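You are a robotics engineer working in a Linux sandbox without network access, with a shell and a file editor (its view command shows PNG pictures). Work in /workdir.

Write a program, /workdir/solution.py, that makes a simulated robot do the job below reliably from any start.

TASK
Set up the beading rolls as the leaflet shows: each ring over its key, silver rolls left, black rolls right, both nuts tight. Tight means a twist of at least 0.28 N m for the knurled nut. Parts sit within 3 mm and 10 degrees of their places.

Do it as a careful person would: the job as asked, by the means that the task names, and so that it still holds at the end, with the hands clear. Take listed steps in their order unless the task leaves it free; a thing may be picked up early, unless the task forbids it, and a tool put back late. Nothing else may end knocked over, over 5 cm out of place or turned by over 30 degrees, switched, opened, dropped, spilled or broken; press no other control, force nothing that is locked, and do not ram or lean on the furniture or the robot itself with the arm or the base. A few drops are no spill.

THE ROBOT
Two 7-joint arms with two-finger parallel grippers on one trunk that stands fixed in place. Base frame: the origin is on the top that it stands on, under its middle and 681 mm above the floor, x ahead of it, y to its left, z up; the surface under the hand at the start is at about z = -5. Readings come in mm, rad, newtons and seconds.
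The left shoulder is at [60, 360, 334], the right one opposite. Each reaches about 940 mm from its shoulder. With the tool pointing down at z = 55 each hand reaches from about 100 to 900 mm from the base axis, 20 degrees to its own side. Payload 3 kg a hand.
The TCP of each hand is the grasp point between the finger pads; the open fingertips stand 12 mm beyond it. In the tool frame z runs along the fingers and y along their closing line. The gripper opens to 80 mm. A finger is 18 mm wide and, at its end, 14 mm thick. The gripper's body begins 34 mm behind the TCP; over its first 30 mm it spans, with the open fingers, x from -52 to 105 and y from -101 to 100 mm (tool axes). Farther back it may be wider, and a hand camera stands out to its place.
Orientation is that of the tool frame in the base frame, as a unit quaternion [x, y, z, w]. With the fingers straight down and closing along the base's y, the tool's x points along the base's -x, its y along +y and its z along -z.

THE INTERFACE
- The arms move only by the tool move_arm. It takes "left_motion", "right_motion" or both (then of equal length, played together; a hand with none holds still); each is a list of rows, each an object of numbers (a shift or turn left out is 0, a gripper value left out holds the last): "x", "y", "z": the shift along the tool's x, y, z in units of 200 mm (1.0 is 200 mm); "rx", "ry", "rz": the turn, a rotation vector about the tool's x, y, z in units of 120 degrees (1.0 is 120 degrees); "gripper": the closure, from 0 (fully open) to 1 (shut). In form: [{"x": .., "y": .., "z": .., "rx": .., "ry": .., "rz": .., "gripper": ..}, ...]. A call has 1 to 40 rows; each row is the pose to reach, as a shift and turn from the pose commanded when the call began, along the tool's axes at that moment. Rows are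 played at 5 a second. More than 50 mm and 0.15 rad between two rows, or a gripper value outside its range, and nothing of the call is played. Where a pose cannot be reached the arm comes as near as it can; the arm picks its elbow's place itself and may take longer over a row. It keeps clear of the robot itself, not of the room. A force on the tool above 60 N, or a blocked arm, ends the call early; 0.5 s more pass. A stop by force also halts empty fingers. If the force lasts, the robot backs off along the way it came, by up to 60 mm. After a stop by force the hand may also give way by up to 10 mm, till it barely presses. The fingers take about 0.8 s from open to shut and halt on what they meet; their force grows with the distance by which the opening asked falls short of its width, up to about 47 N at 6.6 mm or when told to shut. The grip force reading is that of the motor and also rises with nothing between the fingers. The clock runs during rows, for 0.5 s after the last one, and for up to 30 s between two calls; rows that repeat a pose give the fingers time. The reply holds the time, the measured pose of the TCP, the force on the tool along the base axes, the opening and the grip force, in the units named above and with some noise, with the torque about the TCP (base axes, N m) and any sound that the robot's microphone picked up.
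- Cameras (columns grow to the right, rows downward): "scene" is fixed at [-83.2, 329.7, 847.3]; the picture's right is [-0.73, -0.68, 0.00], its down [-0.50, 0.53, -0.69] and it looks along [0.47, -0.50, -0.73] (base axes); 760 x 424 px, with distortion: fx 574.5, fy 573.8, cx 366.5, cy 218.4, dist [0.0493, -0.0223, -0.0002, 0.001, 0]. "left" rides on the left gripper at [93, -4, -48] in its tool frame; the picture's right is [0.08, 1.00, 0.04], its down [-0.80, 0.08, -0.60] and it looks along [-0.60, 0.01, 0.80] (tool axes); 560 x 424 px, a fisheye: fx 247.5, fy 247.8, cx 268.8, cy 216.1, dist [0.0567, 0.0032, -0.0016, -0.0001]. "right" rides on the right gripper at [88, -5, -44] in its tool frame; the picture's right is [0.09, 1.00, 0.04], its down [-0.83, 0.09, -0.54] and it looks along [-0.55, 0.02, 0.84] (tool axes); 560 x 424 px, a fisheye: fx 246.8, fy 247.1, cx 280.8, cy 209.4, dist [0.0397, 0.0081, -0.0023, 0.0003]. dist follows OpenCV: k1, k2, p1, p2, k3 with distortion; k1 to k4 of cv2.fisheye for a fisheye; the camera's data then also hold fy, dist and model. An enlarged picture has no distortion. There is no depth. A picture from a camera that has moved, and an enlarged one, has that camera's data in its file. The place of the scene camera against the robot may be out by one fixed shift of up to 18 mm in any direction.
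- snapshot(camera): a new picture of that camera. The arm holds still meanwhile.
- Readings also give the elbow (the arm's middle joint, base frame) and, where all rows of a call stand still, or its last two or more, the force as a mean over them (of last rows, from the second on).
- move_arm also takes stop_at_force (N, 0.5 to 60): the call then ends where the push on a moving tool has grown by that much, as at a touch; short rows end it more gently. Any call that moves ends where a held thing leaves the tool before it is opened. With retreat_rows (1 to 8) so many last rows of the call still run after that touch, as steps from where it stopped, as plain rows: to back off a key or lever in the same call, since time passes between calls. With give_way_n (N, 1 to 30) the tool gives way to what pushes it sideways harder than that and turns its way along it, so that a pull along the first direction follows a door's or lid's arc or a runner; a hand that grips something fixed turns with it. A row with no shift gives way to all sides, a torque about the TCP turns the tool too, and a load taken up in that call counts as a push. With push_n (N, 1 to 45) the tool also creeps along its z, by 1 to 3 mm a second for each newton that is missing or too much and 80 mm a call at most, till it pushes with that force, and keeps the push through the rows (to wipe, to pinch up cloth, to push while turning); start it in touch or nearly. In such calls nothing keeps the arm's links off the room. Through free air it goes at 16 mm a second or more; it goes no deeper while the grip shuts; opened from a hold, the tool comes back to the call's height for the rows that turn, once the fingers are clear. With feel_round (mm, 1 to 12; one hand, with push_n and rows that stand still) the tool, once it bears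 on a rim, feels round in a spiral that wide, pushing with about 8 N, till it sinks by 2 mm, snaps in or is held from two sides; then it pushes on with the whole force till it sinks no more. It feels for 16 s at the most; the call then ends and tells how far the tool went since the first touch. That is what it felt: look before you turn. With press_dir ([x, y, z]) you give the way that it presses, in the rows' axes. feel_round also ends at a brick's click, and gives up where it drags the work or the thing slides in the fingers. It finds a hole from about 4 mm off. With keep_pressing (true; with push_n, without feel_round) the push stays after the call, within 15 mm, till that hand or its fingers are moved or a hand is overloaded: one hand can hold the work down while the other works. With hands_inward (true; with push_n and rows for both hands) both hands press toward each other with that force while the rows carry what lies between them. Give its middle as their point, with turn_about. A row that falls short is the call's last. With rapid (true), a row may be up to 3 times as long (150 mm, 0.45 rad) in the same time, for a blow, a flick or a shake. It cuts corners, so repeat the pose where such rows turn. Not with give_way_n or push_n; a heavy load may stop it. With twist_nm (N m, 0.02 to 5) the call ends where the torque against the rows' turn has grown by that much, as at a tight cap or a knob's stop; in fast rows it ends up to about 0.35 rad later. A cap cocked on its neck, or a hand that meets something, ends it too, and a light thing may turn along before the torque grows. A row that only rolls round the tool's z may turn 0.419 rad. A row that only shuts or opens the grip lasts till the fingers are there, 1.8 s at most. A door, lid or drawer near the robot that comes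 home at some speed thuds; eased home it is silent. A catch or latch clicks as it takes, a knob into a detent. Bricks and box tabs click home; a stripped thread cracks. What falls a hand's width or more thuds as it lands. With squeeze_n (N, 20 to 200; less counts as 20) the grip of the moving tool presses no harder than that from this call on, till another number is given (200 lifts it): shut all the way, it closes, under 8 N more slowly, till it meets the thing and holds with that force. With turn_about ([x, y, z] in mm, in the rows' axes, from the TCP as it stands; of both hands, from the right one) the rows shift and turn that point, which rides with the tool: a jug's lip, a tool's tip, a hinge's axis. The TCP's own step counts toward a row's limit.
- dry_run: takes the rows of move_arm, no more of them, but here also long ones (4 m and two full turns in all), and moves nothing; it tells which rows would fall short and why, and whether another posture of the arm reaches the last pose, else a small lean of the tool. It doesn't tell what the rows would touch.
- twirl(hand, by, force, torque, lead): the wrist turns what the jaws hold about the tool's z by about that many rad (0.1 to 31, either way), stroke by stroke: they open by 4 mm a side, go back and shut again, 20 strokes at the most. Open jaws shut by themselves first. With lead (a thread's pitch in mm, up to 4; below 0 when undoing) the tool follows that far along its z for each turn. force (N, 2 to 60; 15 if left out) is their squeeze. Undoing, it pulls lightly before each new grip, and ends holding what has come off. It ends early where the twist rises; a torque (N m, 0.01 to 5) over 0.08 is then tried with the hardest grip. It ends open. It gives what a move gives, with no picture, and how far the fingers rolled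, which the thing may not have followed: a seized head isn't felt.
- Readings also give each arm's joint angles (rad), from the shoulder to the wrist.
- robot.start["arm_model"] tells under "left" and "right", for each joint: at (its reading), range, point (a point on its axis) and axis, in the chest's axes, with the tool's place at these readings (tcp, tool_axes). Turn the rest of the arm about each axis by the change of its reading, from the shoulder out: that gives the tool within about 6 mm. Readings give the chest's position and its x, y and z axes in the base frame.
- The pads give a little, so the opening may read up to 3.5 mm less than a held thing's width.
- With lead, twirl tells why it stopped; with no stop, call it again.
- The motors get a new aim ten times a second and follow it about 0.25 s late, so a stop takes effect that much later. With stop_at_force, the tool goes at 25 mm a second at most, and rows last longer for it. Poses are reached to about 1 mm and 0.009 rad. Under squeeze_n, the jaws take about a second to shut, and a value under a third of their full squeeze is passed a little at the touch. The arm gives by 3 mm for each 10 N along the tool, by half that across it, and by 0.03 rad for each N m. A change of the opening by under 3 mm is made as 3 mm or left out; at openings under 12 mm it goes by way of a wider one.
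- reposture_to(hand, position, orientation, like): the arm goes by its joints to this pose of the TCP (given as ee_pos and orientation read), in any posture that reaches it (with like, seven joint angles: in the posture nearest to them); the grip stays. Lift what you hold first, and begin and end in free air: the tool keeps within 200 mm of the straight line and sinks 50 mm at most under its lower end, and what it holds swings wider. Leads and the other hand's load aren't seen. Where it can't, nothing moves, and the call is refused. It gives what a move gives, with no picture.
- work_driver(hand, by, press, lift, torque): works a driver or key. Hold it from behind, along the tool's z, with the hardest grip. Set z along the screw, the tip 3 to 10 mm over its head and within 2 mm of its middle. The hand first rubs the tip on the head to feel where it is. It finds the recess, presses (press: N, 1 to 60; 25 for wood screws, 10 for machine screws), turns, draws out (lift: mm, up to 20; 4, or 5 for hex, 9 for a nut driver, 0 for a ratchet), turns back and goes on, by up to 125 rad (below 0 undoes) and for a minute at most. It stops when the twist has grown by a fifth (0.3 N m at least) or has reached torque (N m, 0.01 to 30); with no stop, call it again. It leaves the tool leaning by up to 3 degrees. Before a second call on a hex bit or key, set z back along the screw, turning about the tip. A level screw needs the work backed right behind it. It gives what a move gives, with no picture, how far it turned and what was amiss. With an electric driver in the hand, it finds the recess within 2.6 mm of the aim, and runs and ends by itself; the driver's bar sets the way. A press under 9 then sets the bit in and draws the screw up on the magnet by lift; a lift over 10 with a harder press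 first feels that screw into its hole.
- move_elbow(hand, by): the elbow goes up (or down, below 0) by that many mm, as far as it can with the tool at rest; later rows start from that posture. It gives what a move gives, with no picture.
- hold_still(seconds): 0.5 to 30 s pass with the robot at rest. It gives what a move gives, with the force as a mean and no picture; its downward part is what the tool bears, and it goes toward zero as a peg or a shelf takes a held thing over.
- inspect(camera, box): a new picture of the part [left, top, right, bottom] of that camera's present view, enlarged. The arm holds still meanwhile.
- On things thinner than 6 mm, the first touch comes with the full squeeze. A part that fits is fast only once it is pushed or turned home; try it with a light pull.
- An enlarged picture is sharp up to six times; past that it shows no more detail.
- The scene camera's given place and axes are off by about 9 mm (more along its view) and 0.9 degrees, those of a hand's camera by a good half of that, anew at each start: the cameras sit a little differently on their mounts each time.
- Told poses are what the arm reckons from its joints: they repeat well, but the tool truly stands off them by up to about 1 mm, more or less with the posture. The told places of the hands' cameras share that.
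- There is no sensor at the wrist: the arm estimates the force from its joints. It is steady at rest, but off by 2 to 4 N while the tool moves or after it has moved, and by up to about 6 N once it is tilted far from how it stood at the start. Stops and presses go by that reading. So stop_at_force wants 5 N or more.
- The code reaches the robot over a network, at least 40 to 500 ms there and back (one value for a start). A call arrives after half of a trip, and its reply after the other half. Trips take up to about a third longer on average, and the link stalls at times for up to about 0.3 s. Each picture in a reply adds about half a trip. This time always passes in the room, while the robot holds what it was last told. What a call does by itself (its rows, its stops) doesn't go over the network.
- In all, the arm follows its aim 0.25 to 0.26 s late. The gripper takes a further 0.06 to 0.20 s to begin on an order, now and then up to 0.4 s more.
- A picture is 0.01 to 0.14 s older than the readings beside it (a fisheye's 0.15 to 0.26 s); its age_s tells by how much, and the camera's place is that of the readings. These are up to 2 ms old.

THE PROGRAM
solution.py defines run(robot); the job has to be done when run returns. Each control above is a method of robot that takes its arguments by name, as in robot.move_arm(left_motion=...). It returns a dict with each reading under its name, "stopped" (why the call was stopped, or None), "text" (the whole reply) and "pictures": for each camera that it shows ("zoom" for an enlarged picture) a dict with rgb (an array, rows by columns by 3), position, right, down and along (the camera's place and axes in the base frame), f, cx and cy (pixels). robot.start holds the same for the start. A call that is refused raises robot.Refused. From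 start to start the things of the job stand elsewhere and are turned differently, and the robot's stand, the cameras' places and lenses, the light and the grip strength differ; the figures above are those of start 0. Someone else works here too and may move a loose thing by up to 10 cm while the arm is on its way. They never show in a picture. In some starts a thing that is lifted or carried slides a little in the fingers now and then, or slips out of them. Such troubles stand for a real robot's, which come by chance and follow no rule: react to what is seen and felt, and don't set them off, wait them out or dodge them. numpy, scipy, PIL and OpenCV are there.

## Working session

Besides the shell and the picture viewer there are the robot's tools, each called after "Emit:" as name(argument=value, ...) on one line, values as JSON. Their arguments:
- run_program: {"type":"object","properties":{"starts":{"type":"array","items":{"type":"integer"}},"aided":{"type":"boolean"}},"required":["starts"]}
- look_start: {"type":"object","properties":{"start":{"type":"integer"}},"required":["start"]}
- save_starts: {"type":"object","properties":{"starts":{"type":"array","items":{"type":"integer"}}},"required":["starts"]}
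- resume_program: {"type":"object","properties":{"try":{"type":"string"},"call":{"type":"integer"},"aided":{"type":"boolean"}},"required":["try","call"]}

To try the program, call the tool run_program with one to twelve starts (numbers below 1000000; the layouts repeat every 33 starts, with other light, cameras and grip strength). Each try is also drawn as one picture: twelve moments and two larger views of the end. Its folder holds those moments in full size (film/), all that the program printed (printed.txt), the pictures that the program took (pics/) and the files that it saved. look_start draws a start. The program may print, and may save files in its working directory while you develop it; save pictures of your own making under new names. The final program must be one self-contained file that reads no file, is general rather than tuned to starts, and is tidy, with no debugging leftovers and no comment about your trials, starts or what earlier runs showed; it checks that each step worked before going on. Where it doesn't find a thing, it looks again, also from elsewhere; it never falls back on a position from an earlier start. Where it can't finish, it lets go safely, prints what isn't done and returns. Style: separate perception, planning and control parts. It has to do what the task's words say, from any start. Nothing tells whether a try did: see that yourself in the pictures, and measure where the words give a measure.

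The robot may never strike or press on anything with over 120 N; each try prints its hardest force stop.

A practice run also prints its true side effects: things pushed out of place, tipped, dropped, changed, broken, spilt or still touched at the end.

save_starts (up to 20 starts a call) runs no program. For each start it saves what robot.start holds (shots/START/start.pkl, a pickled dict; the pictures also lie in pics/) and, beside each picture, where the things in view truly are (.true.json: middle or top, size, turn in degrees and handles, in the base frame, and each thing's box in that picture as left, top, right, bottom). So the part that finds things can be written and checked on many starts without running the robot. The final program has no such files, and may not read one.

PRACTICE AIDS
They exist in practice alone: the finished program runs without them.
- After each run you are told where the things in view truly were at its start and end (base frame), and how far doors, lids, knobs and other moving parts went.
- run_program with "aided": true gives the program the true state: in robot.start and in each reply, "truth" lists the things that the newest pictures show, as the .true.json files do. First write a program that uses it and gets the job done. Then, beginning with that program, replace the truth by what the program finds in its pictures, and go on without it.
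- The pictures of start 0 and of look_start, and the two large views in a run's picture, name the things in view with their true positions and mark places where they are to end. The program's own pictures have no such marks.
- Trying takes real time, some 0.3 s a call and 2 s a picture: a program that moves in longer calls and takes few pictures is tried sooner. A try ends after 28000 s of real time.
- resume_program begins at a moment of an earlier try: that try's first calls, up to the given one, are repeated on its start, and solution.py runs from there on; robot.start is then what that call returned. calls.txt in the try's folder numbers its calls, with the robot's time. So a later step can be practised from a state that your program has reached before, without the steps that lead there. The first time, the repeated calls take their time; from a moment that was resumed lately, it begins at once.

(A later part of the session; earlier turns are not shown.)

```bash
cd /workdir && cat src/42_router.py src/44_grips.py
```

```text
# ======================================================================================
# Planning: ways through the room
# ======================================================================================

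ALOFT = 430.0  # with the tool this high an arm is over all things and may change its posture freely


def pose_numbers(pose):
    """A tool pose as place, lean from the vertical and yaw, so that it can be turned either way round."""
    back = -pose.R[:, 2]
    lean = unit(np.cross(UP, back)) * np.arccos(np.clip(back[2], -1, 1))
    return np.r_[pose.p, lean[:2], Pose(R=from_rotvec(-lean) @ pose.R @ rot_y(np.pi)).yaw]


def poses_of(numbers):
    return numbers[..., :3], from_rotvec(numbers[..., 3:] * [1, 1, 0]) @ tool_axes(numbers[..., 5])


def leg_lengths(corners):
    """The lengths between corners, a turn counting as 250 mm for each rad."""
    legs = np.diff(corners, axis=-2)
    return np.maximum(np.linalg.norm(legs[..., :3], axis=-1), 250 * np.linalg.norm(legs[..., 3:], axis=-1))


@dataclass
class Way:
    """Straight tool moves through four corners (pose numbers), and the posture in which they end."""
    corners: np.ndarray
    posture: np.ndarray

    def poses(self, step):
        counts = np.ceil(leg_lengths(self.corners) / step - 0.02).astype(int)
        legs = [np.linspace(a, b, count + 1)[1:] for a, b, count in zip(self.corners, self.corners[1:], counts)]
        return [Pose(*poses_of(numbers)) for numbers in [*np.concatenate(legs)[:-1], self.corners[-1]]]


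class Router:
    """Finds ways of straight tool moves near the bench, and joint routes between postures aloft."""

    def __init__(self, planner):
        self.planner = planner
        self.random = np.random.default_rng(0)

    def best_way(self, hand, q, corners, balls, then=(), limit=np.inf, gap=TRAVEL_GAP):
        """The best of several ways from q that is free and ends in a posture that costs less than `limit`."""
        planner, arm = self.planner, self.planner.arms[hand]
        legs = [np.linspace(corners[:, i], corners[:, i + 1], count, False, axis=1) for i, count in enumerate((9, 22, 9))]
        numbers = np.concatenate(legs + [corners[:, 3:]], 1)
        p, R = poses_of(numbers)
        postures = [np.tile(q, (len(p), 1))]
        for i in range(1, p.shape[1]):
            postures.append(arm.follow(postures[-1], p[:, i], R[:, i], rounds=2))
        postures = np.stack(postures, 1)
        sound = ((arm.slack(postures).min(1) > min(LEAST_SLACK, arm.slack(q)) - 0.02)
                 & (np.abs(np.diff(postures, axis=1)).max((1, 2)) < 0.4)
                 & (np.linalg.norm(arm.chain(postures)[3] - p, axis=-1).max(1) < 2))
        ending = planner.posture_cost(hand, postures[:, -1], [(pose.p, pose.R) for pose in then])
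        cost = ending + 0.3 * arm.strain(postures).max(1) + (leg_lengths(corners).sum(1) + p[..., 2].mean(1)) / 400
        gone = np.pad(np.cumsum(leg_lengths(numbers), 1), ((0, 0), (1, 0)))
        for i in sorted(np.flatnonzero(sound & (ending < limit)), key=cost.__getitem__):
            leeway = 0.25 * np.maximum(np.array([gone[i], gone[i, -1] - gone[i]]) - 40, 0) - 2

            def enough(room):
                return (room >= np.minimum((room[[0, -1], None] + leeway).min(0), gap)).all()

            if enough(planner.tool_gap(hand, p[i], R[i], balls)) and enough(planner.arm_gap(hand, postures[i])):
                return Way(corners[i], postures[i, -1])
        return None

    def scattered(self, starts, ends, spread):
        """Ways from starts to ends with two corners at random between them."""
        count = len(starts)
        shares = self.random.uniform(0, 1, (count, 2, 3)) ** 3 * 0.7
        shares = np.repeat(np.abs(shares - [[0], [1]]), (3, 2, 1), axis=2)
        inner = starts[:, None] + shares * (ends - starts)[:, None]
        inner += self.random.normal(0, spread, inner.shape) * self.random.uniform(0, 1, (count, 2, 1)) * [1, 1, 0, 0.002, 0.002, 0.004]
        lowest = np.maximum(starts[:, 2], ends[:, 2])[:, None]
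        level = lowest + self.random.uniform(0, 1, (count, 1)) ** 2 * np.maximum(ALOFT + 50 - lowest, 0)
        inner[..., 2] += (level - inner[..., 2]) * np.minimum(self.random.uniform(0, 1.6, (count, 2)), 1)
        return np.concatenate([starts[:, None], inner, ends[:, None]], 1)

    def ways_to(self, hand, q, start, goal, balls, then=(), limit=np.inf):
        """Ways from the posture q, with the tool at `start`, to a tool pose; the plainest first."""
        a, b = pose_numbers(start), pose_numbers(goal)
        turn = wrap(b[5] - a[5])
        ends = np.array([np.r_[b[:5], a[5] + t] for t in (turn, turn, turn - np.copysign(2 * np.pi, turn))] * 25)
        for spread, gap in ((0, TRAVEL_GAP), (80, TRAVEL_GAP), (150, TRAVEL_GAP), (100, 15), (180, 15)):
            corners = self.scattered(np.tile(a, (len(ends), 1)), ends, spread)
            corners[0] = a, a, ends[0], ends[0]
            way = self.best_way(hand, q, corners, balls, then, limit, gap)
            if way:
                yield way

    def ways_up(self, hand, q, start, balls):
        """Ways from the posture q, with the tool at `start`, to any pose aloft; the plainest first."""
        starts = np.tile(pose_numbers(start), (75, 1))
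        middle = np.r_[self.planner.arms[hand].shoulder[:2] * [1, 0.6] + [360, 0], ALOFT, 0, 0, 0]
        for spread, gap in ((0, TRAVEL_GAP), (80, TRAVEL_GAP), (150, TRAVEL_GAP), (100, 15), (180, 15), (60, 6), (150, 6)):
            ends = starts + (middle - starts) * self.random.uniform(0, 1, (len(starts), 1)) * [1, 1, 0, 1, 1, 0]
            ends += self.random.normal(0, spread, ends.shape) * [0.5, 0.5, 0, 0, 0, 0.005]
            ends[:, 2] = ALOFT + 10
            way = self.best_way(hand, q, self.scattered(starts, ends, spread), balls, gap=gap)
            if way and self.planner.tool_gap(hand, *poses_of(way.corners[-1]), balls) > TRAVEL_GAP:
                yield way

    def route_aloft(self, hand, start, goal, balls, roundabout=False):
        """Postures to go through, joints moving evenly between them, to get to `goal`; None if none are found."""
        arm = self.planner.arms[hand]

        def room(q):
            axes, _, _, tcp = arm.chain(q)
            gap = np.minimum(self.planner.arm_gap(hand, q), self.planner.tool_gap(hand, tcp, axes[6], balls))
            return np.minimum(gap, tcp[:, 2] - ALOFT + 60)

        wanted = min(room(np.array([start, goal])).min(), TRAVEL_GAP) - 2
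        for attempt in range(int(roundabout), 120):
            blend = self.random.dirichlet([1, 1, 1], 7).T * [start, goal, PARKED]
            via = np.clip(blend.sum(0) + self.random.normal(0, attempt / 200, 7), arm.low + 0.1, arm.high - 0.1)
            stops = [start, via, goal] if attempt else [start, goal]
            if all(room(np.linspace(a, b, 50)).min() >= wanted for a, b in zip(stops, stops[1:])):
                return [q for a, b in zip(stops, stops[1:]) for q in self.nearly_straight(arm, a, b)]
        return None

    def nearly_straight(self, arm, a, b):
        """Splits a joint move till the tool keeps near a straight line in each piece, as reposture_to wants."""
        tcp = arm.chain(np.linspace(a, b, 21))[3]
        stray = np.linalg.norm(tcp[:, None] - segment(tcp[0], tcp[-1], 21), axis=-1).min(1).max()
        if stray < 150 and tcp[:, 2].min() > min(tcp[0, 2], tcp[-1, 2]) - 30:
            return [b]
        return self.nearly_straight(arm, a, (a + b) / 2) + self.nearly_straight(arm, (a + b) / 2, b)


# ======================================================================================
# Planning: seats, grips and places to set a part down
# ======================================================================================

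LEAFLET_RINGS = [(LONG_SPACER, LONG_SPACER), (TRIPLE_RIDGED, TRIPLE_GROOVED), (SHORT_SPACER, SHORT_SPACER),
                 (TWIN_RIDGED, TWIN_GROOVED), (BUSH, BUSH)]

FINGERTIP = 12.0
PALM_DEPTH = 30.0  # how far past the TCP a shaft may reach toward the palm
HOVER = 70.0
EASY = 4.5  # a way to do a step that costs less than this needs no search for a better one
GUIDE_PITCH = 52 * DEG
GRIP_YAWS = 36


@dataclass
class Seat:
    """Where a part's top face is to end, and the height of the tips that its bores go over on the way."""
    kind: Kind
    pose: Pose
    tip_z: float
    side: int = 0

    @property
    def name(self):
        return {LEFT: "left ", RIGHT: "right ", 0: ""}[self.side] + self.kind.name

    def above_tips(self, gap):
        return self.pose.raised(self.tip_z + gap + self.kind.height - self.pose.p[2])

    def release(self, grip):
        """The lowest pose to which a hand with this grip can lead the part."""
        if self.kind.is_bar:
            return self.pose
        return self.pose.raised(max(self.tip_z - PALM_DEPTH - grip.p[2] - self.pose.p[2], 0))


def leaflet_seats(fixture):
    """The seats of all parts, in the order of the leaflet's steps."""
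    def seat(kind, x, side, foot, turn, tip):
        pose = Pose(fixture.point(x, side * fixture.HALF_SPAN, foot + kind.height), fixture.pose.R @ rot_z(turn))
        return Seat(kind.sized(fixture), pose, fixture.point(0, 0, tip)[2], side)

    seats, level = [], 0.0
    for layer in LEAFLET_RINGS + [(BRIDGE,), (NUT, NUT)]:
        for kind, side in zip(layer, (LEFT, RIGHT) if len(layer) == 2 else (0,)):
            seats.append(seat(kind, fixture.SHAFT_X, side, level, np.pi if side else np.pi / 2, fixture.SHAFT_TOP))
        level += layer[0].height
    return seats + [seat(GUIDE, fixture.PIN_X, 0, 0.0, np.pi / 2, fixture.PIN_TOP)]


def plain_grips(kind, pitches):
    """Tool poses, in the part's frame, that take it across its middle."""
    grips = []
    for pitch in pitches:
        reach_down = FINGERTIP * np.cos(pitch) + 9 * abs(np.sin(pitch))
        z = max(reach_down + 2.5 - kind.height, -3.0)
        grips += [Pose((0, 0, z), tool_axes(yaw, pitch)) for yaw in full_turn(2 if kind.is_bar else GRIP_YAWS)]
    return grips


def end_grips(kind, inset, pitches, z):
    """Tool poses that take a bar across one of its ends, leaning away from its middle."""
    return [Pose(R=rot_z(turn)) @ Pose((kind.half_length - inset, 0, z), tool_axes(0.0, pitch))
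            for pitch in pitches for turn in (0, np.pi)]


def fitting_grips(kind, leaning):
    """The grips with which a part can be put in its seat: from straight above, or else with the hand leaning.

    The rim guide goes in below the stacks, so it is always held by one end with the hand leaning away from them.
    """
    if kind.name == GUIDE.name:
        return end_grips(kind, 4.5, [GUIDE_PITCH], 21 - kind.height)
    if not leaning:
        return plain_grips(kind, [0.0])
    pitches = np.array([14, 28, 40]) * DEG
    return plain_grips(kind, pitches) + (end_grips(kind, 10, pitches, 17 - kind.height) if kind.is_bar else [])


def fetching_grips(kind, cramped):
    """The grips with which a part can be moved on the bench; many more of them for a cramped place."""
    pitches = (0, 6, -6, 11, -11, 16, -16, 21, -21, 27, -26, 35, 44) if cramped else (0, 12, -12, 24, -22)
    grips = plain_grips(kind, np.array(pitches) * DEG)
    shifts = np.array([0, -0.35, 0.35, -0.7, 0.7]) * kind.half_length if kind.is_bar else (0, -3.5, 3.5)
    return [grip.shifted(shift * unit(grip.R[:, 0] * [1, 1, 0])) for shift in shifts[:5 if cramped else 1] for grip in grips]


def approach_opening(kind):
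    return min(2 * kind.radius + 11, 80.0)


def release_opening(kind):
    return 2 * kind.radius + (3 if kind.name == GUIDE.name else 7)


def lean_cost(kind, tool):
    """Parts are best fitted from straight above, a nut most of all."""
    lean = np.pi - tool.tilt
    return 0.0 if kind.name == GUIDE.name or lean < 0.1 else 2 * lean + (6.0 if kind.name == NUT.name else 0.7)


def part_balls(kind, pose):
    """Balls that hold a part, in the frame in which its pose is given."""
    along = np.linspace(-1, 1, 5 if kind.is_bar else 1) * max(kind.half_length - 0.6 * kind.radius, 0)
    middles = pose.apply([(x, 0, -kind.height / 2) for x in along])
    return np.c_[middles, np.full(len(along), np.hypot(kind.radius, kind.height / 2))]


def stacked(poses):
    return np.array([pose.p for pose in poses]), np.array([pose.R for pose in poses])


@dataclass
class Approach:
    """A posture from which a hand goes straight down to a tool pose."""
    hand: str
    posture: np.ndarray
    tool: Pose
    cost: float


class GripPlanner:
    """Chooses the hand and the grip for a part, and where to set it down when no grip serves all the way."""

    def __init__(self, planner):
        self.planner = planner
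        self.room = planner.room

    def descents(self, hand, tools, rise, opening, ignore=(), least=(1.0, 4.0), caution=3.0):
        """An approach to each tool pose from `rise` above it, with the `least` room round the fingers and the hand."""
        p, R = stacked(tools)
        cost, postures = np.zeros(len(p)), np.zeros((len(p), 7))
        levels = p + np.linspace(0, rise, 4)[:, None, None] * UP
        for balls, needed, wanted in zip((finger_balls(opening), HAND_BALLS), least, (4.0, 15.0)):
            gap = self.planner.tool_gap(hand, levels, R, balls, (BENCH, *ignore)).min(0)
            cost += np.where(gap > needed, caution * np.exp(-np.maximum(gap, 0) / wanted), np.inf)
        roomy = np.isfinite(cost)
        if roomy.any():
            p, R = p[roomy], R[roomy]
            postures[roomy], strain = self.planner.best_postures(hand, p + rise * UP, R, [(p + rise / 2 * UP, R), (p, R)])
            cost[roomy] += strain
        return [Approach(hand, *each) for each in zip(postures, tools, cost)]

    def picks(self, hand, part, grips, pose=None):
        tools = [(pose or part.pose) @ grip for grip in grips]
        return self.descents(hand, tools, HOVER, approach_opening(part.kind), (part,))

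    def fittings(self, hand, seat, grips):
        """For each grip the best approach to a seat. A bar may go in either way round, a nut any way."""
        turns = [0.0] if seat.kind.keyway else full_turn(2 if seat.kind.is_bar else 24 if len(grips) == 1 else 4)
        rise = seat.above_tips(30).p[2] - seat.release(grips[0]).p[2]
        least = (-4.0, -4.0) if seat.kind.name == GUIDE.name else (0.0, 0.0)
        options = [self.descents(hand, [seat.release(grip) @ Pose(R=rot_z(turn)) @ grip for grip in grips], rise,
                                 release_opening(seat.kind), least=least, caution=0.0) for turn in turns]
        return [min(each, key=lambda option: option.cost) for each in zip(*options)]

    def fitting_costs(self, seat):
        """The grips that serve a seat best, and for each hand what a fitting with each of them costs."""
        grips, costs = [], {hand: [] for hand in HANDS}
        for leaning in (False, True):
            more = fitting_grips(seat.kind, leaning)
            grips += more
            for hand in HANDS:
                costs[hand] += [f.cost + lean_cost(seat.kind, f.tool) for f in self.fittings(hand, seat, more)]
            if np.min(list(costs.values())) < EASY - 1:
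                break
        return grips, costs

    def least_fitting_cost(self, seat):
        return np.min(list(self.fitting_costs(seat)[1].values()))

    def change_cost(self, approach):
        return 0.15 * np.abs(approach.posture - self.planner.joints_of(approach.hand)).max()

    def direct(self, part, seat):
        """The best picks after which the same hand can fit the part."""
        options = []
        for leaning in (False, True):
            grips = fitting_grips(part.kind, leaning)
            for hand in HANDS:
                for pick, fitting in zip(self.picks(hand, part, grips), self.fittings(hand, seat, grips)):
                    extra = fitting.cost + self.change_cost(pick) + lean_cost(part.kind, pick.tool)
                    options.append(replace(pick, cost=pick.cost + extra))
            if min(option.cost for option in options) < EASY:
                break
        return shortlist(options)

    def fetch(self, part):
        """The best picks just to move the part."""
        options = []
        for cramped in (False, True):
            grips = fetching_grips(part.kind, cramped)
            for hand in HANDS:
                for pick, grip in zip(self.picks(hand, part, grips), grips):
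                    off_centre = np.hypot(*grip.p[:2]) / max(part.kind.half_length, 12)
                    options.append(replace(pick, cost=pick.cost + 2 * (np.pi - grip.tilt) + 2 * off_centre))
            if min(option.cost for option in options) < EASY - 1:
                break
        return shortlist(options)

    def free_spots(self, kind, start, goal):
        """Places on the bench with room for a part and a hand, well apart from each other, the best first."""
        grid = bench_grid((200, 620), (-760, 420), self.room.bench_z + 4, 20).reshape(-1, 3)
        room = self.room.distance(grid, (BENCH,))
        high = self.room.distance(grid + 110 * UP, (BENCH,))
        detour = np.linalg.norm(grid - start, axis=1) + np.linalg.norm(grid - goal, axis=1)
        merit = np.minimum(room - kind.half_length, 70) + 0.3 * np.minimum(high, 150) - 0.06 * detour
        spots = []
        for i in np.argsort(-merit):
            if room[i] > max(kind.radius, kind.half_length) + 14 and all(np.linalg.norm(grid[i] - s) > 70 for s in spots):
                spots.append(grid[i])
        return [spot + (kind.height - 4) * UP for spot in spots]

    def staging(self, hand, kind, grip, seat):
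        """The best approaches to set a held part down so that a hand can then take it to its seat."""
        grips, fit_costs = self.fitting_costs(seat)
        turns, options = full_turn(36 if kind.is_bar else 12), []
        start = self.planner.arms[hand].pose(self.planner.joints_of(hand)).p
        for count, spot in enumerate(self.free_spots(kind, start, seat.pose.p), 1):
            part = Part(kind, Pose(spot))
            poses = [Pose(spot, rot_z(turn)) for turn in turns]
            onward = np.full(len(turns), np.inf)
            for h in HANDS:
                if kind.is_bar:
                    costs = [p.cost for p in self.picks(h, part, [Pose(R=pose.R) @ g for pose in poses for g in grips])]
                    costs = np.reshape(costs, (len(turns), -1))
                else:
                    costs = np.reshape([p.cost for p in self.picks(h, part, grips)], (-1, GRIP_YAWS))
                    costs = np.array([np.roll(costs, -i * GRIP_YAWS // len(turns), 1).ravel() for i in range(len(turns))])
                onward = np.minimum(onward, (costs + fit_costs[h]).min(1))
            downs = self.descents(hand, [pose @ grip for pose in poses], HOVER, approach_opening(kind))
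            options += [replace(down, cost=down.cost + cost) for down, cost in zip(downs, onward)]
            if count >= 5 and shortlist(options):
                break
        return shortlist(options)


def shortlist(approaches):
    """The few cheapest approaches that differ in hand or posture."""
    chosen = []
    for approach in sorted((a for a in approaches if np.isfinite(a.cost)), key=lambda a: a.cost):
        if all(a.hand != approach.hand or np.abs(a.posture - approach.posture).max() > 0.5 for a in chosen):
            chosen.append(approach)
    return chosen[:4]
```

```bash
cd /workdir && cat src/50_control.py src/54_mover.py src/60_scout.py
```

```text
# ======================================================================================
# Control
# ======================================================================================

class Rig:
    """The robot's controls in terms of poses in the base frame."""

    FULL_OPENING = 80.0

    def __init__(self, robot):
        self.robot = robot
        self.readings = dict(robot.start)
        self.arms = {h: Arm(robot.start["arm_model"][h], robot.start["chest position"]) for h in HANDS}
        self.cameras = {h: HandCamera(robot.start["pictures"][h], self.pose(h)) for h in HANDS}
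        self.aim = {h: self.pose(h) for h in HANDS}
        self.at_rest = True

    def pose(self, hand):
        axes = Rotation.from_quat(self.readings[hand + "_orientation"]).as_matrix()
        return Pose(self.readings[hand + "_ee_pos"], axes)

    def joints(self, hand):
        return np.array(self.readings[hand + "_joint angles"], float)

    def opening(self, hand):
        return float(self.readings[hand + "_gripper_width"])

    def force(self, hand):
        return np.array(self.readings[hand + "_ft_force"], float)

    def torque(self, hand):
        return np.array(self.readings[hand + "_wrist_torque"], float)

    def call(self, control, **arguments):
        reply = getattr(self.robot, control)(**arguments)
        self.readings.update(reply)
        self.at_rest = control == "hold_still"
        return reply

    def rows(self, hand, poses, step, turn):
        """Rows that lead straight from pose to pose, at most `step` mm and `turn` rad each."""
        rows, last = [], self.aim[hand]
        for pose in poses:
            distance, angle = last.gap(pose)
            count = int(max(distance / step, angle / turn) - 1e-6) + 1
            for k in range(1, count + 1):
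                change = self.aim[hand].inverse() @ last.toward(pose, k / count)
                values = np.r_[change.p / 200, to_rotvec(change.R) / (120 * DEG)]
                rows.append(dict(zip(("x", "y", "z", "rx", "ry", "rz"), values.tolist())))
            last = pose
        return rows

    def move(self, hand, *poses, step=25.0, turn=0.12, **options):
        """Moves the tool straight through the poses; tells why it stopped early, or None."""
        rows = self.rows(hand, poses, step, turn)
        while len(rows) > 40:
            step, turn = step * 1.1, turn * 1.1
            rows = self.rows(hand, poses, step, turn)
        reply = self.call("move_arm", **{hand + "_motion": rows}, **options)
        strayed = reply["stopped"] or "push_n" in options or "give_way_n" in options
        self.aim[hand] = self.pose(hand) if strayed or self.pose(hand).gap(poses[-1])[0] > 12 else poses[-1]
        self.check_hold(reply)
        return reply["stopped"]

    def reaches(self, hand, poses):
        """Whether the robot itself finds that it can move the tool through these poses."""
        rows = self.rows(hand, poses[::-1][::len(poses) // 40 + 1][::-1], np.inf, np.inf)
        return "fall short" not in self.robot.dry_run(**{hand + "_motion": rows})["text"]

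    def is_at(self, hand, pose):
        distance, angle = self.pose(hand).gap(pose)
        return distance < 4 and angle < 0.04

    def hop(self, hand, q):
        """Goes to a posture with the joints moving evenly; tells whether the tool got there."""
        pose = self.arms[hand].pose(q)
        try:
            reply = self.call("reposture_to", hand=hand, position=pose.p.tolist(),
                              orientation=Rotation.from_matrix(pose.R).as_quat().tolist(), like=q.tolist())
        except self.robot.Refused:
            return False
        arrived = not reply["stopped"] and self.is_at(hand, pose)
        self.aim[hand] = pose if arrived else self.pose(hand)
        self.check_hold(reply)
        return arrived

    @staticmethod
    def check_hold(reply):
        if "left the tool" in (reply["stopped"] or ""):
            raise Slipped("the part slipped out of the fingers")

    def set_opening(self, hand, opening, **options):
        closure = float(np.clip(1 - opening / self.FULL_OPENING, 0, 1))
        self.call("move_arm", **{hand + "_motion": [{"gripper": closure}] * 2}, **options)
        return self.opening(hand)

    def rest(self, seconds=0.5):
        self.call("hold_still", seconds=seconds)

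    def look(self, hand, point, radius):
        """An enlarged picture of what lies within `radius` of a point."""
        if not self.at_rest:
            self.rest()
        camera = self.cameras[hand]
        seen = (self.pose(hand) @ camera.mount).local(point)
        half = np.clip(camera.lens.focal[0] * np.arctan(radius / np.linalg.norm(seen)), 30, 165)
        middle = np.clip(camera.lens.pixels(seen), half, camera.lens.size - half)
        box = np.r_[middle - half, middle + half].round().astype(int).tolist()
        return View(self.robot.inspect(camera=hand, box=box)["pictures"]["zoom"], camera, self.opening(hand))



class Mover:
    """Takes the arms through the room, one at a time, while the other waits high up."""

    def __init__(self, rig, planner):
        self.rig = rig
        self.planner = planner
        self.router = Router(planner)
        self.loads = {hand: np.zeros((0, 4)) for hand in HANDS}

    def balls(self, hand):
        return np.concatenate([HAND_BALLS, finger_balls(self.rig.opening(hand)), self.loads[hand]])

    def follow(self, hand, way):
        """Moves along a way, more slowly with a load; tells whether the tool got to its end."""
        step = 25.0 if len(self.loads[hand]) else 35.0
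        poses = way.poses(step)
        for first in range(0, len(poses), 36):
            piece = poses[first:first + 36]
            stopped = self.rig.move(hand, *piece, step=49, turn=0.149)
            if stopped or not self.rig.is_at(hand, piece[-1]):
                log('WAY FAILED', hand, stopped, self.rig.pose(hand).gap(piece[-1])) #dev
                return False
        log('way', hand, len(poses), way.corners[:, :3].round().astype(int).tolist(), 'off', np.abs(self.rig.joints(hand) - way.posture).max(), self.rig.joints(hand)) #dev
        return True

    def follow_any(self, hand, ways, then=()):
        """Moves along the first of the ways that the robot finds within its reach, as well as the poses `then`."""
        way = next((way for way in ways if way and self.rig.reaches(hand, way.poses(35) + list(then))), None)
        return way is not None and self.follow(hand, way)

    def rise(self, hand):
        rig = self.rig
        for attempt in range(4):
            if rig.pose(hand).p[2] > ALOFT:
                return
            if not self.follow_any(hand, self.router.ways_up(hand, rig.joints(hand), rig.aim[hand], self.balls(hand))):
                outward = unit((rig.aim[hand].p - rig.arms[hand].shoulder) * [1, 1, 0])
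                rig.move(hand, rig.aim[hand].shifted(30 * UP + 10 * attempt * outward), stop_at_force=12)
        if rig.pose(hand).p[2] < ALOFT:
            raise Blocked(f"the {hand} arm found no way up")

    def change_posture(self, hand, goal):
        """Goes by the joints to a posture aloft."""
        self.rise(hand)
        for attempt in range(4):
            route = self.router.route_aloft(hand, self.rig.joints(hand), goal, self.balls(hand), attempt > 1)
            if route and all(self.rig.hop(hand, q) for q in route) and np.abs(self.rig.joints(hand) - goal).max() < 0.25:
                log('hop', hand, len(route), np.abs(self.rig.joints(hand) - goal).max(), goal) #dev
                return
        raise Blocked(f"the {hand} arm cannot change its posture")

    def park(self, hand):
        if np.abs(self.rig.joints(hand) - PARKED).max() > 0.25:
            self.change_posture(hand, PARKED)
        self.planner.note_resting(hand)

    def travel(self, hand, posture, then=()):
        """Takes the tool to where it is in a posture, in that or another one from which the moves `then` can follow."""
        rig, router, balls = self.rig, self.router, self.balls(hand)
        self.park(other_hand(hand))
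        goal = rig.arms[hand].pose(posture)
        if goal.p[2] > ALOFT:
            return self.change_posture(hand, posture)
        planned = self.planner.posture_cost(hand, posture[None], [(pose.p, pose.R) for pose in then])[0]
        limit = planned + (5.0 if len(self.loads[hand]) else 1.0)
        if self.follow_any(hand, router.ways_to(hand, rig.joints(hand), rig.aim[hand], goal, balls, then, limit), then):
            return None
        for back in itertools.islice(router.ways_up(hand, posture, goal, balls), 2):
            self.change_posture(hand, back.posture)
            down = router.best_way(hand, rig.joints(hand), back.corners[None, ::-1], balls, then, gap=6)
            others = router.ways_to(hand, rig.joints(hand), rig.aim[hand], goal, balls, then)
            if self.follow_any(hand, itertools.chain([down], others), then):
                return None
        if self.follow_any(hand, router.ways_to(hand, rig.joints(hand), rig.aim[hand], goal, balls, then), then):
            return None
        raise Blocked(f"the {hand} arm found no way")

    def approach(self, plans):
        """Goes to the start of the first of these approaches that an arm can get to, and returns it."""
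        for plan in plans:
            hover = self.rig.arms[plan.hand].pose(plan.posture)
            try:
                log('approach', plan.hand, plan.tool.p, 'cost', plan.cost, plan.posture) #dev
                self.travel(plan.hand, plan.posture, [hover.toward(plan.tool, 0.5), plan.tool])
                return plan
            except Blocked:
                log('BLOCKED', _tb.format_exc().splitlines()[-1]) #dev
                self.planner.barred[plan.hand].append(plan.posture)
        raise Blocked("no arm gets there")

    def look_from(self, eyes, target, radius, hands=HANDS, yaws=None):
        """A view of what lies round a target from one of these places; None if no arm gets there."""
        options = [(cost, hand, q) for hand in hands for cost, q in self.planner.look_postures(
            hand, self.rig.cameras[hand].mount, np.array(eyes, float), target, self.balls(hand), yaws)[:2]]
        for _, hand, q in sorted(options, key=lambda option: option[0]):
            try:
                self.travel(hand, q)
                return self.rig.look(hand, target, radius)
            except Blocked:
                continue
        return None


# ======================================================================================
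# The job: looking round
# ======================================================================================

class Scout:
    """Takes the pictures from which the base, the parts and the room are known."""

    EYE_HEIGHT = 550.0
    ROW_STEP = 240.0

    def __init__(self, mover, room):
        self.mover, self.rig, self.room = mover, mover.rig, room
        self.palette = self.fixture = None
        self.false_places = []

    def look_down(self, x, y, hands=HANDS, height=EYE_HEIGHT):
        """A wide view of the bench from over a place, or from as near to it as the walls allow."""
        eye = np.array([x, y, height])
        for normal, offset in self.room.walls:
            eye -= normal * max(eye @ normal + 90 - offset, 0)
        inward = unit(np.array([350, 0, height]) - eye + 1e-3)
        return self.mover.look_from([eye + step * inward for step in (0, 35, 70)], eye * [1, 1, 0], 0.7 * height, hands)

    def look_over(self, stations, hands):
        return list(filter(None, (self.look_down(x, y, hands) for x, y in stations)))

    def look_at_base(self, plate, hand):
        """Views of the base from all round, with the hand turned many ways."""
        target, views = plate.pose.p + 55 * UP, []
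        behind = 140 if hand == "right" else -140
        for bearing, lean, yaw in ((180, 32, 0), (110, 25, -70), (250, 25, 70), (0, 18, behind), (180, 8, 0)):
            eyes = [target + distance * rot_z((bearing + off) * DEG) @ rot_y(share * lean * DEG) @ UP
                    for distance in (270, 330, 400) for share in (1, 0.6) for off in (0, -25, 25)]
            views.append(self.mover.look_from(eyes, target, 125, [hand], (yaw + about(30, 15)) * DEG))
        return list(filter(None, views))

    def map_room(self, views, yaw):
        for view in views:
            self.room.carve(view, self.palette)
        self.room.find_walls(yaw)
        self.room.update()

    def sweep(self, hand, side):
        """Views of the near half of one side of the bench."""
        return self.look_over([(440, side * 370), (230, side * 400), (190, side * 130), (440, side * 120)], [hand])

    def sweep_outskirts(self, yaw):
        """Views along the far edge and of the right end, as far as the bench turns out to reach."""
        views, y = [], -370.0
        while self.room.distance_to_walls(np.array([300, y, 0])) > 220 and y > -800:
            y -= self.ROW_STEP
            row = self.look_over([(190, y), (440, y)], ["right"])
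            self.map_room(row, yaw)
            views += row
        for y in np.arange(y, 400, self.ROW_STEP):
            views += self.look_over([(630, y)], ["right" if y < 0 else "left"])
        return views

    def survey(self):
        """Finds and measures the base, calibrates the cameras on it and maps the room. Returns the views."""
        for hand in HANDS:
            pose = self.rig.pose(hand)
            self.rig.move(hand, pose.shifted([-30, 0, max(ALOFT + 30 - pose.p[2], 30)]), step=40)
            self.mover.planner.note_resting(hand)
        views = self.sweep("left", LEFT) + self.sweep("right", RIGHT)
        self.palette = Palette(views)
        plate = find_plate(views, self.palette)
        self.map_room(views, plate.pose.yaw if plate else 0.0)
        outskirts = self.sweep_outskirts(plate.pose.yaw if plate else 0.0)
        views += outskirts
        plate = find_plate(views, self.palette)
        if plate is None:
            raise Trouble("the base is not on the bench")
        self.map_room(outskirts, plate.pose.yaw)
        views += self.look_at_base(plate, "left") + self.look_at_base(plate, "right")
        self.fixture = calibrate(plate, [view for view in views if seen_in(view, plate.pose.p)], self.palette)
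        self.room.add_fixture(self.fixture)
        self.room.forget_views()
        return views

    def take_stock(self, views, wanted, x_range=(-60, 780), y_range=(-1050, 640)):
        """Adds to the room's loose parts what the views show of the wanted kinds that are not yet known."""
        families = {kind.family for kind in wanted}
        kinds = [kind.sized(self.fixture) for kind in KINDS if kind.family in families]
        for part in PartFinder(views, self.palette, self.fixture).find(kinds, x_range, y_range):
            family = part.kind.family
            lacking = sum(k.family == family for k in wanted) - sum(p.kind.family == family for p in self.room.loose)
            known = any(other.solid.distance_in_plan(part.pose.p) < 4 for other in self.room.loose + self.false_places)
            log('stock', part.kind.name, part.pose.p, part.pose.yaw / DEG, part.quality, part.info, lacking > 0 and not known) #dev
            if lacking > 0 and not known:
                self.room.loose.append(part)
        self.map_room(views, self.fixture.pose.yaw)


    def lacks(self, kind, wanted):
        """Whether a part of this kind has to be looked for."""
        family = [part for part in self.room.loose if part.kind.family == kind.family]
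        if any(part.kind == kind for part in family):
            return False
        return len(family) < sum(k.family == kind.family for k in wanted) or all(part.measured for part in family)

    def likeliest(self, kind):
        """The loose parts that seem to be of a kind; failing that, one of its family that may have been mistaken."""
        if all(part.kind != kind for part in self.room.loose):
            part = next(p for p in self.room.loose if p.kind.family == kind.family and not p.measured)
            part.kind, part.pose = kind, part.pose.raised(kind.height - part.kind.height)
        return [part for part in self.room.loose if part.kind == kind]

    def search(self, wanted, near):
        """Looks for the first of the wanted kinds: over a place, then round it, then all over the bench."""
        stations = [(near[0], near[1], 400)] + [(x, y, 450) for x, y, _ in near + circle(150, 0, full_turn(4) + 0.8)]
        spread = [(x, y, self.EYE_HEIGHT) for x in (150, 360, 570) for y in np.arange(-850, 500, 220)]
        stations += sorted((s for s in spread if self.room.distance_to_walls(np.array(s)) > -60),
                           key=lambda s: np.hypot(s[0] - near[0], s[1] - near[1]))
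        for x, y, height in stations:
            view = self.look_down(x, y, height=height)
            if view:
                self.take_stock([view], wanted, (x - 330, x + 330), (y - 330, y + 330))
            if not self.lacks(wanted[0], wanted):
                return
        raise Hopeless("it is not to be seen on the bench")
```

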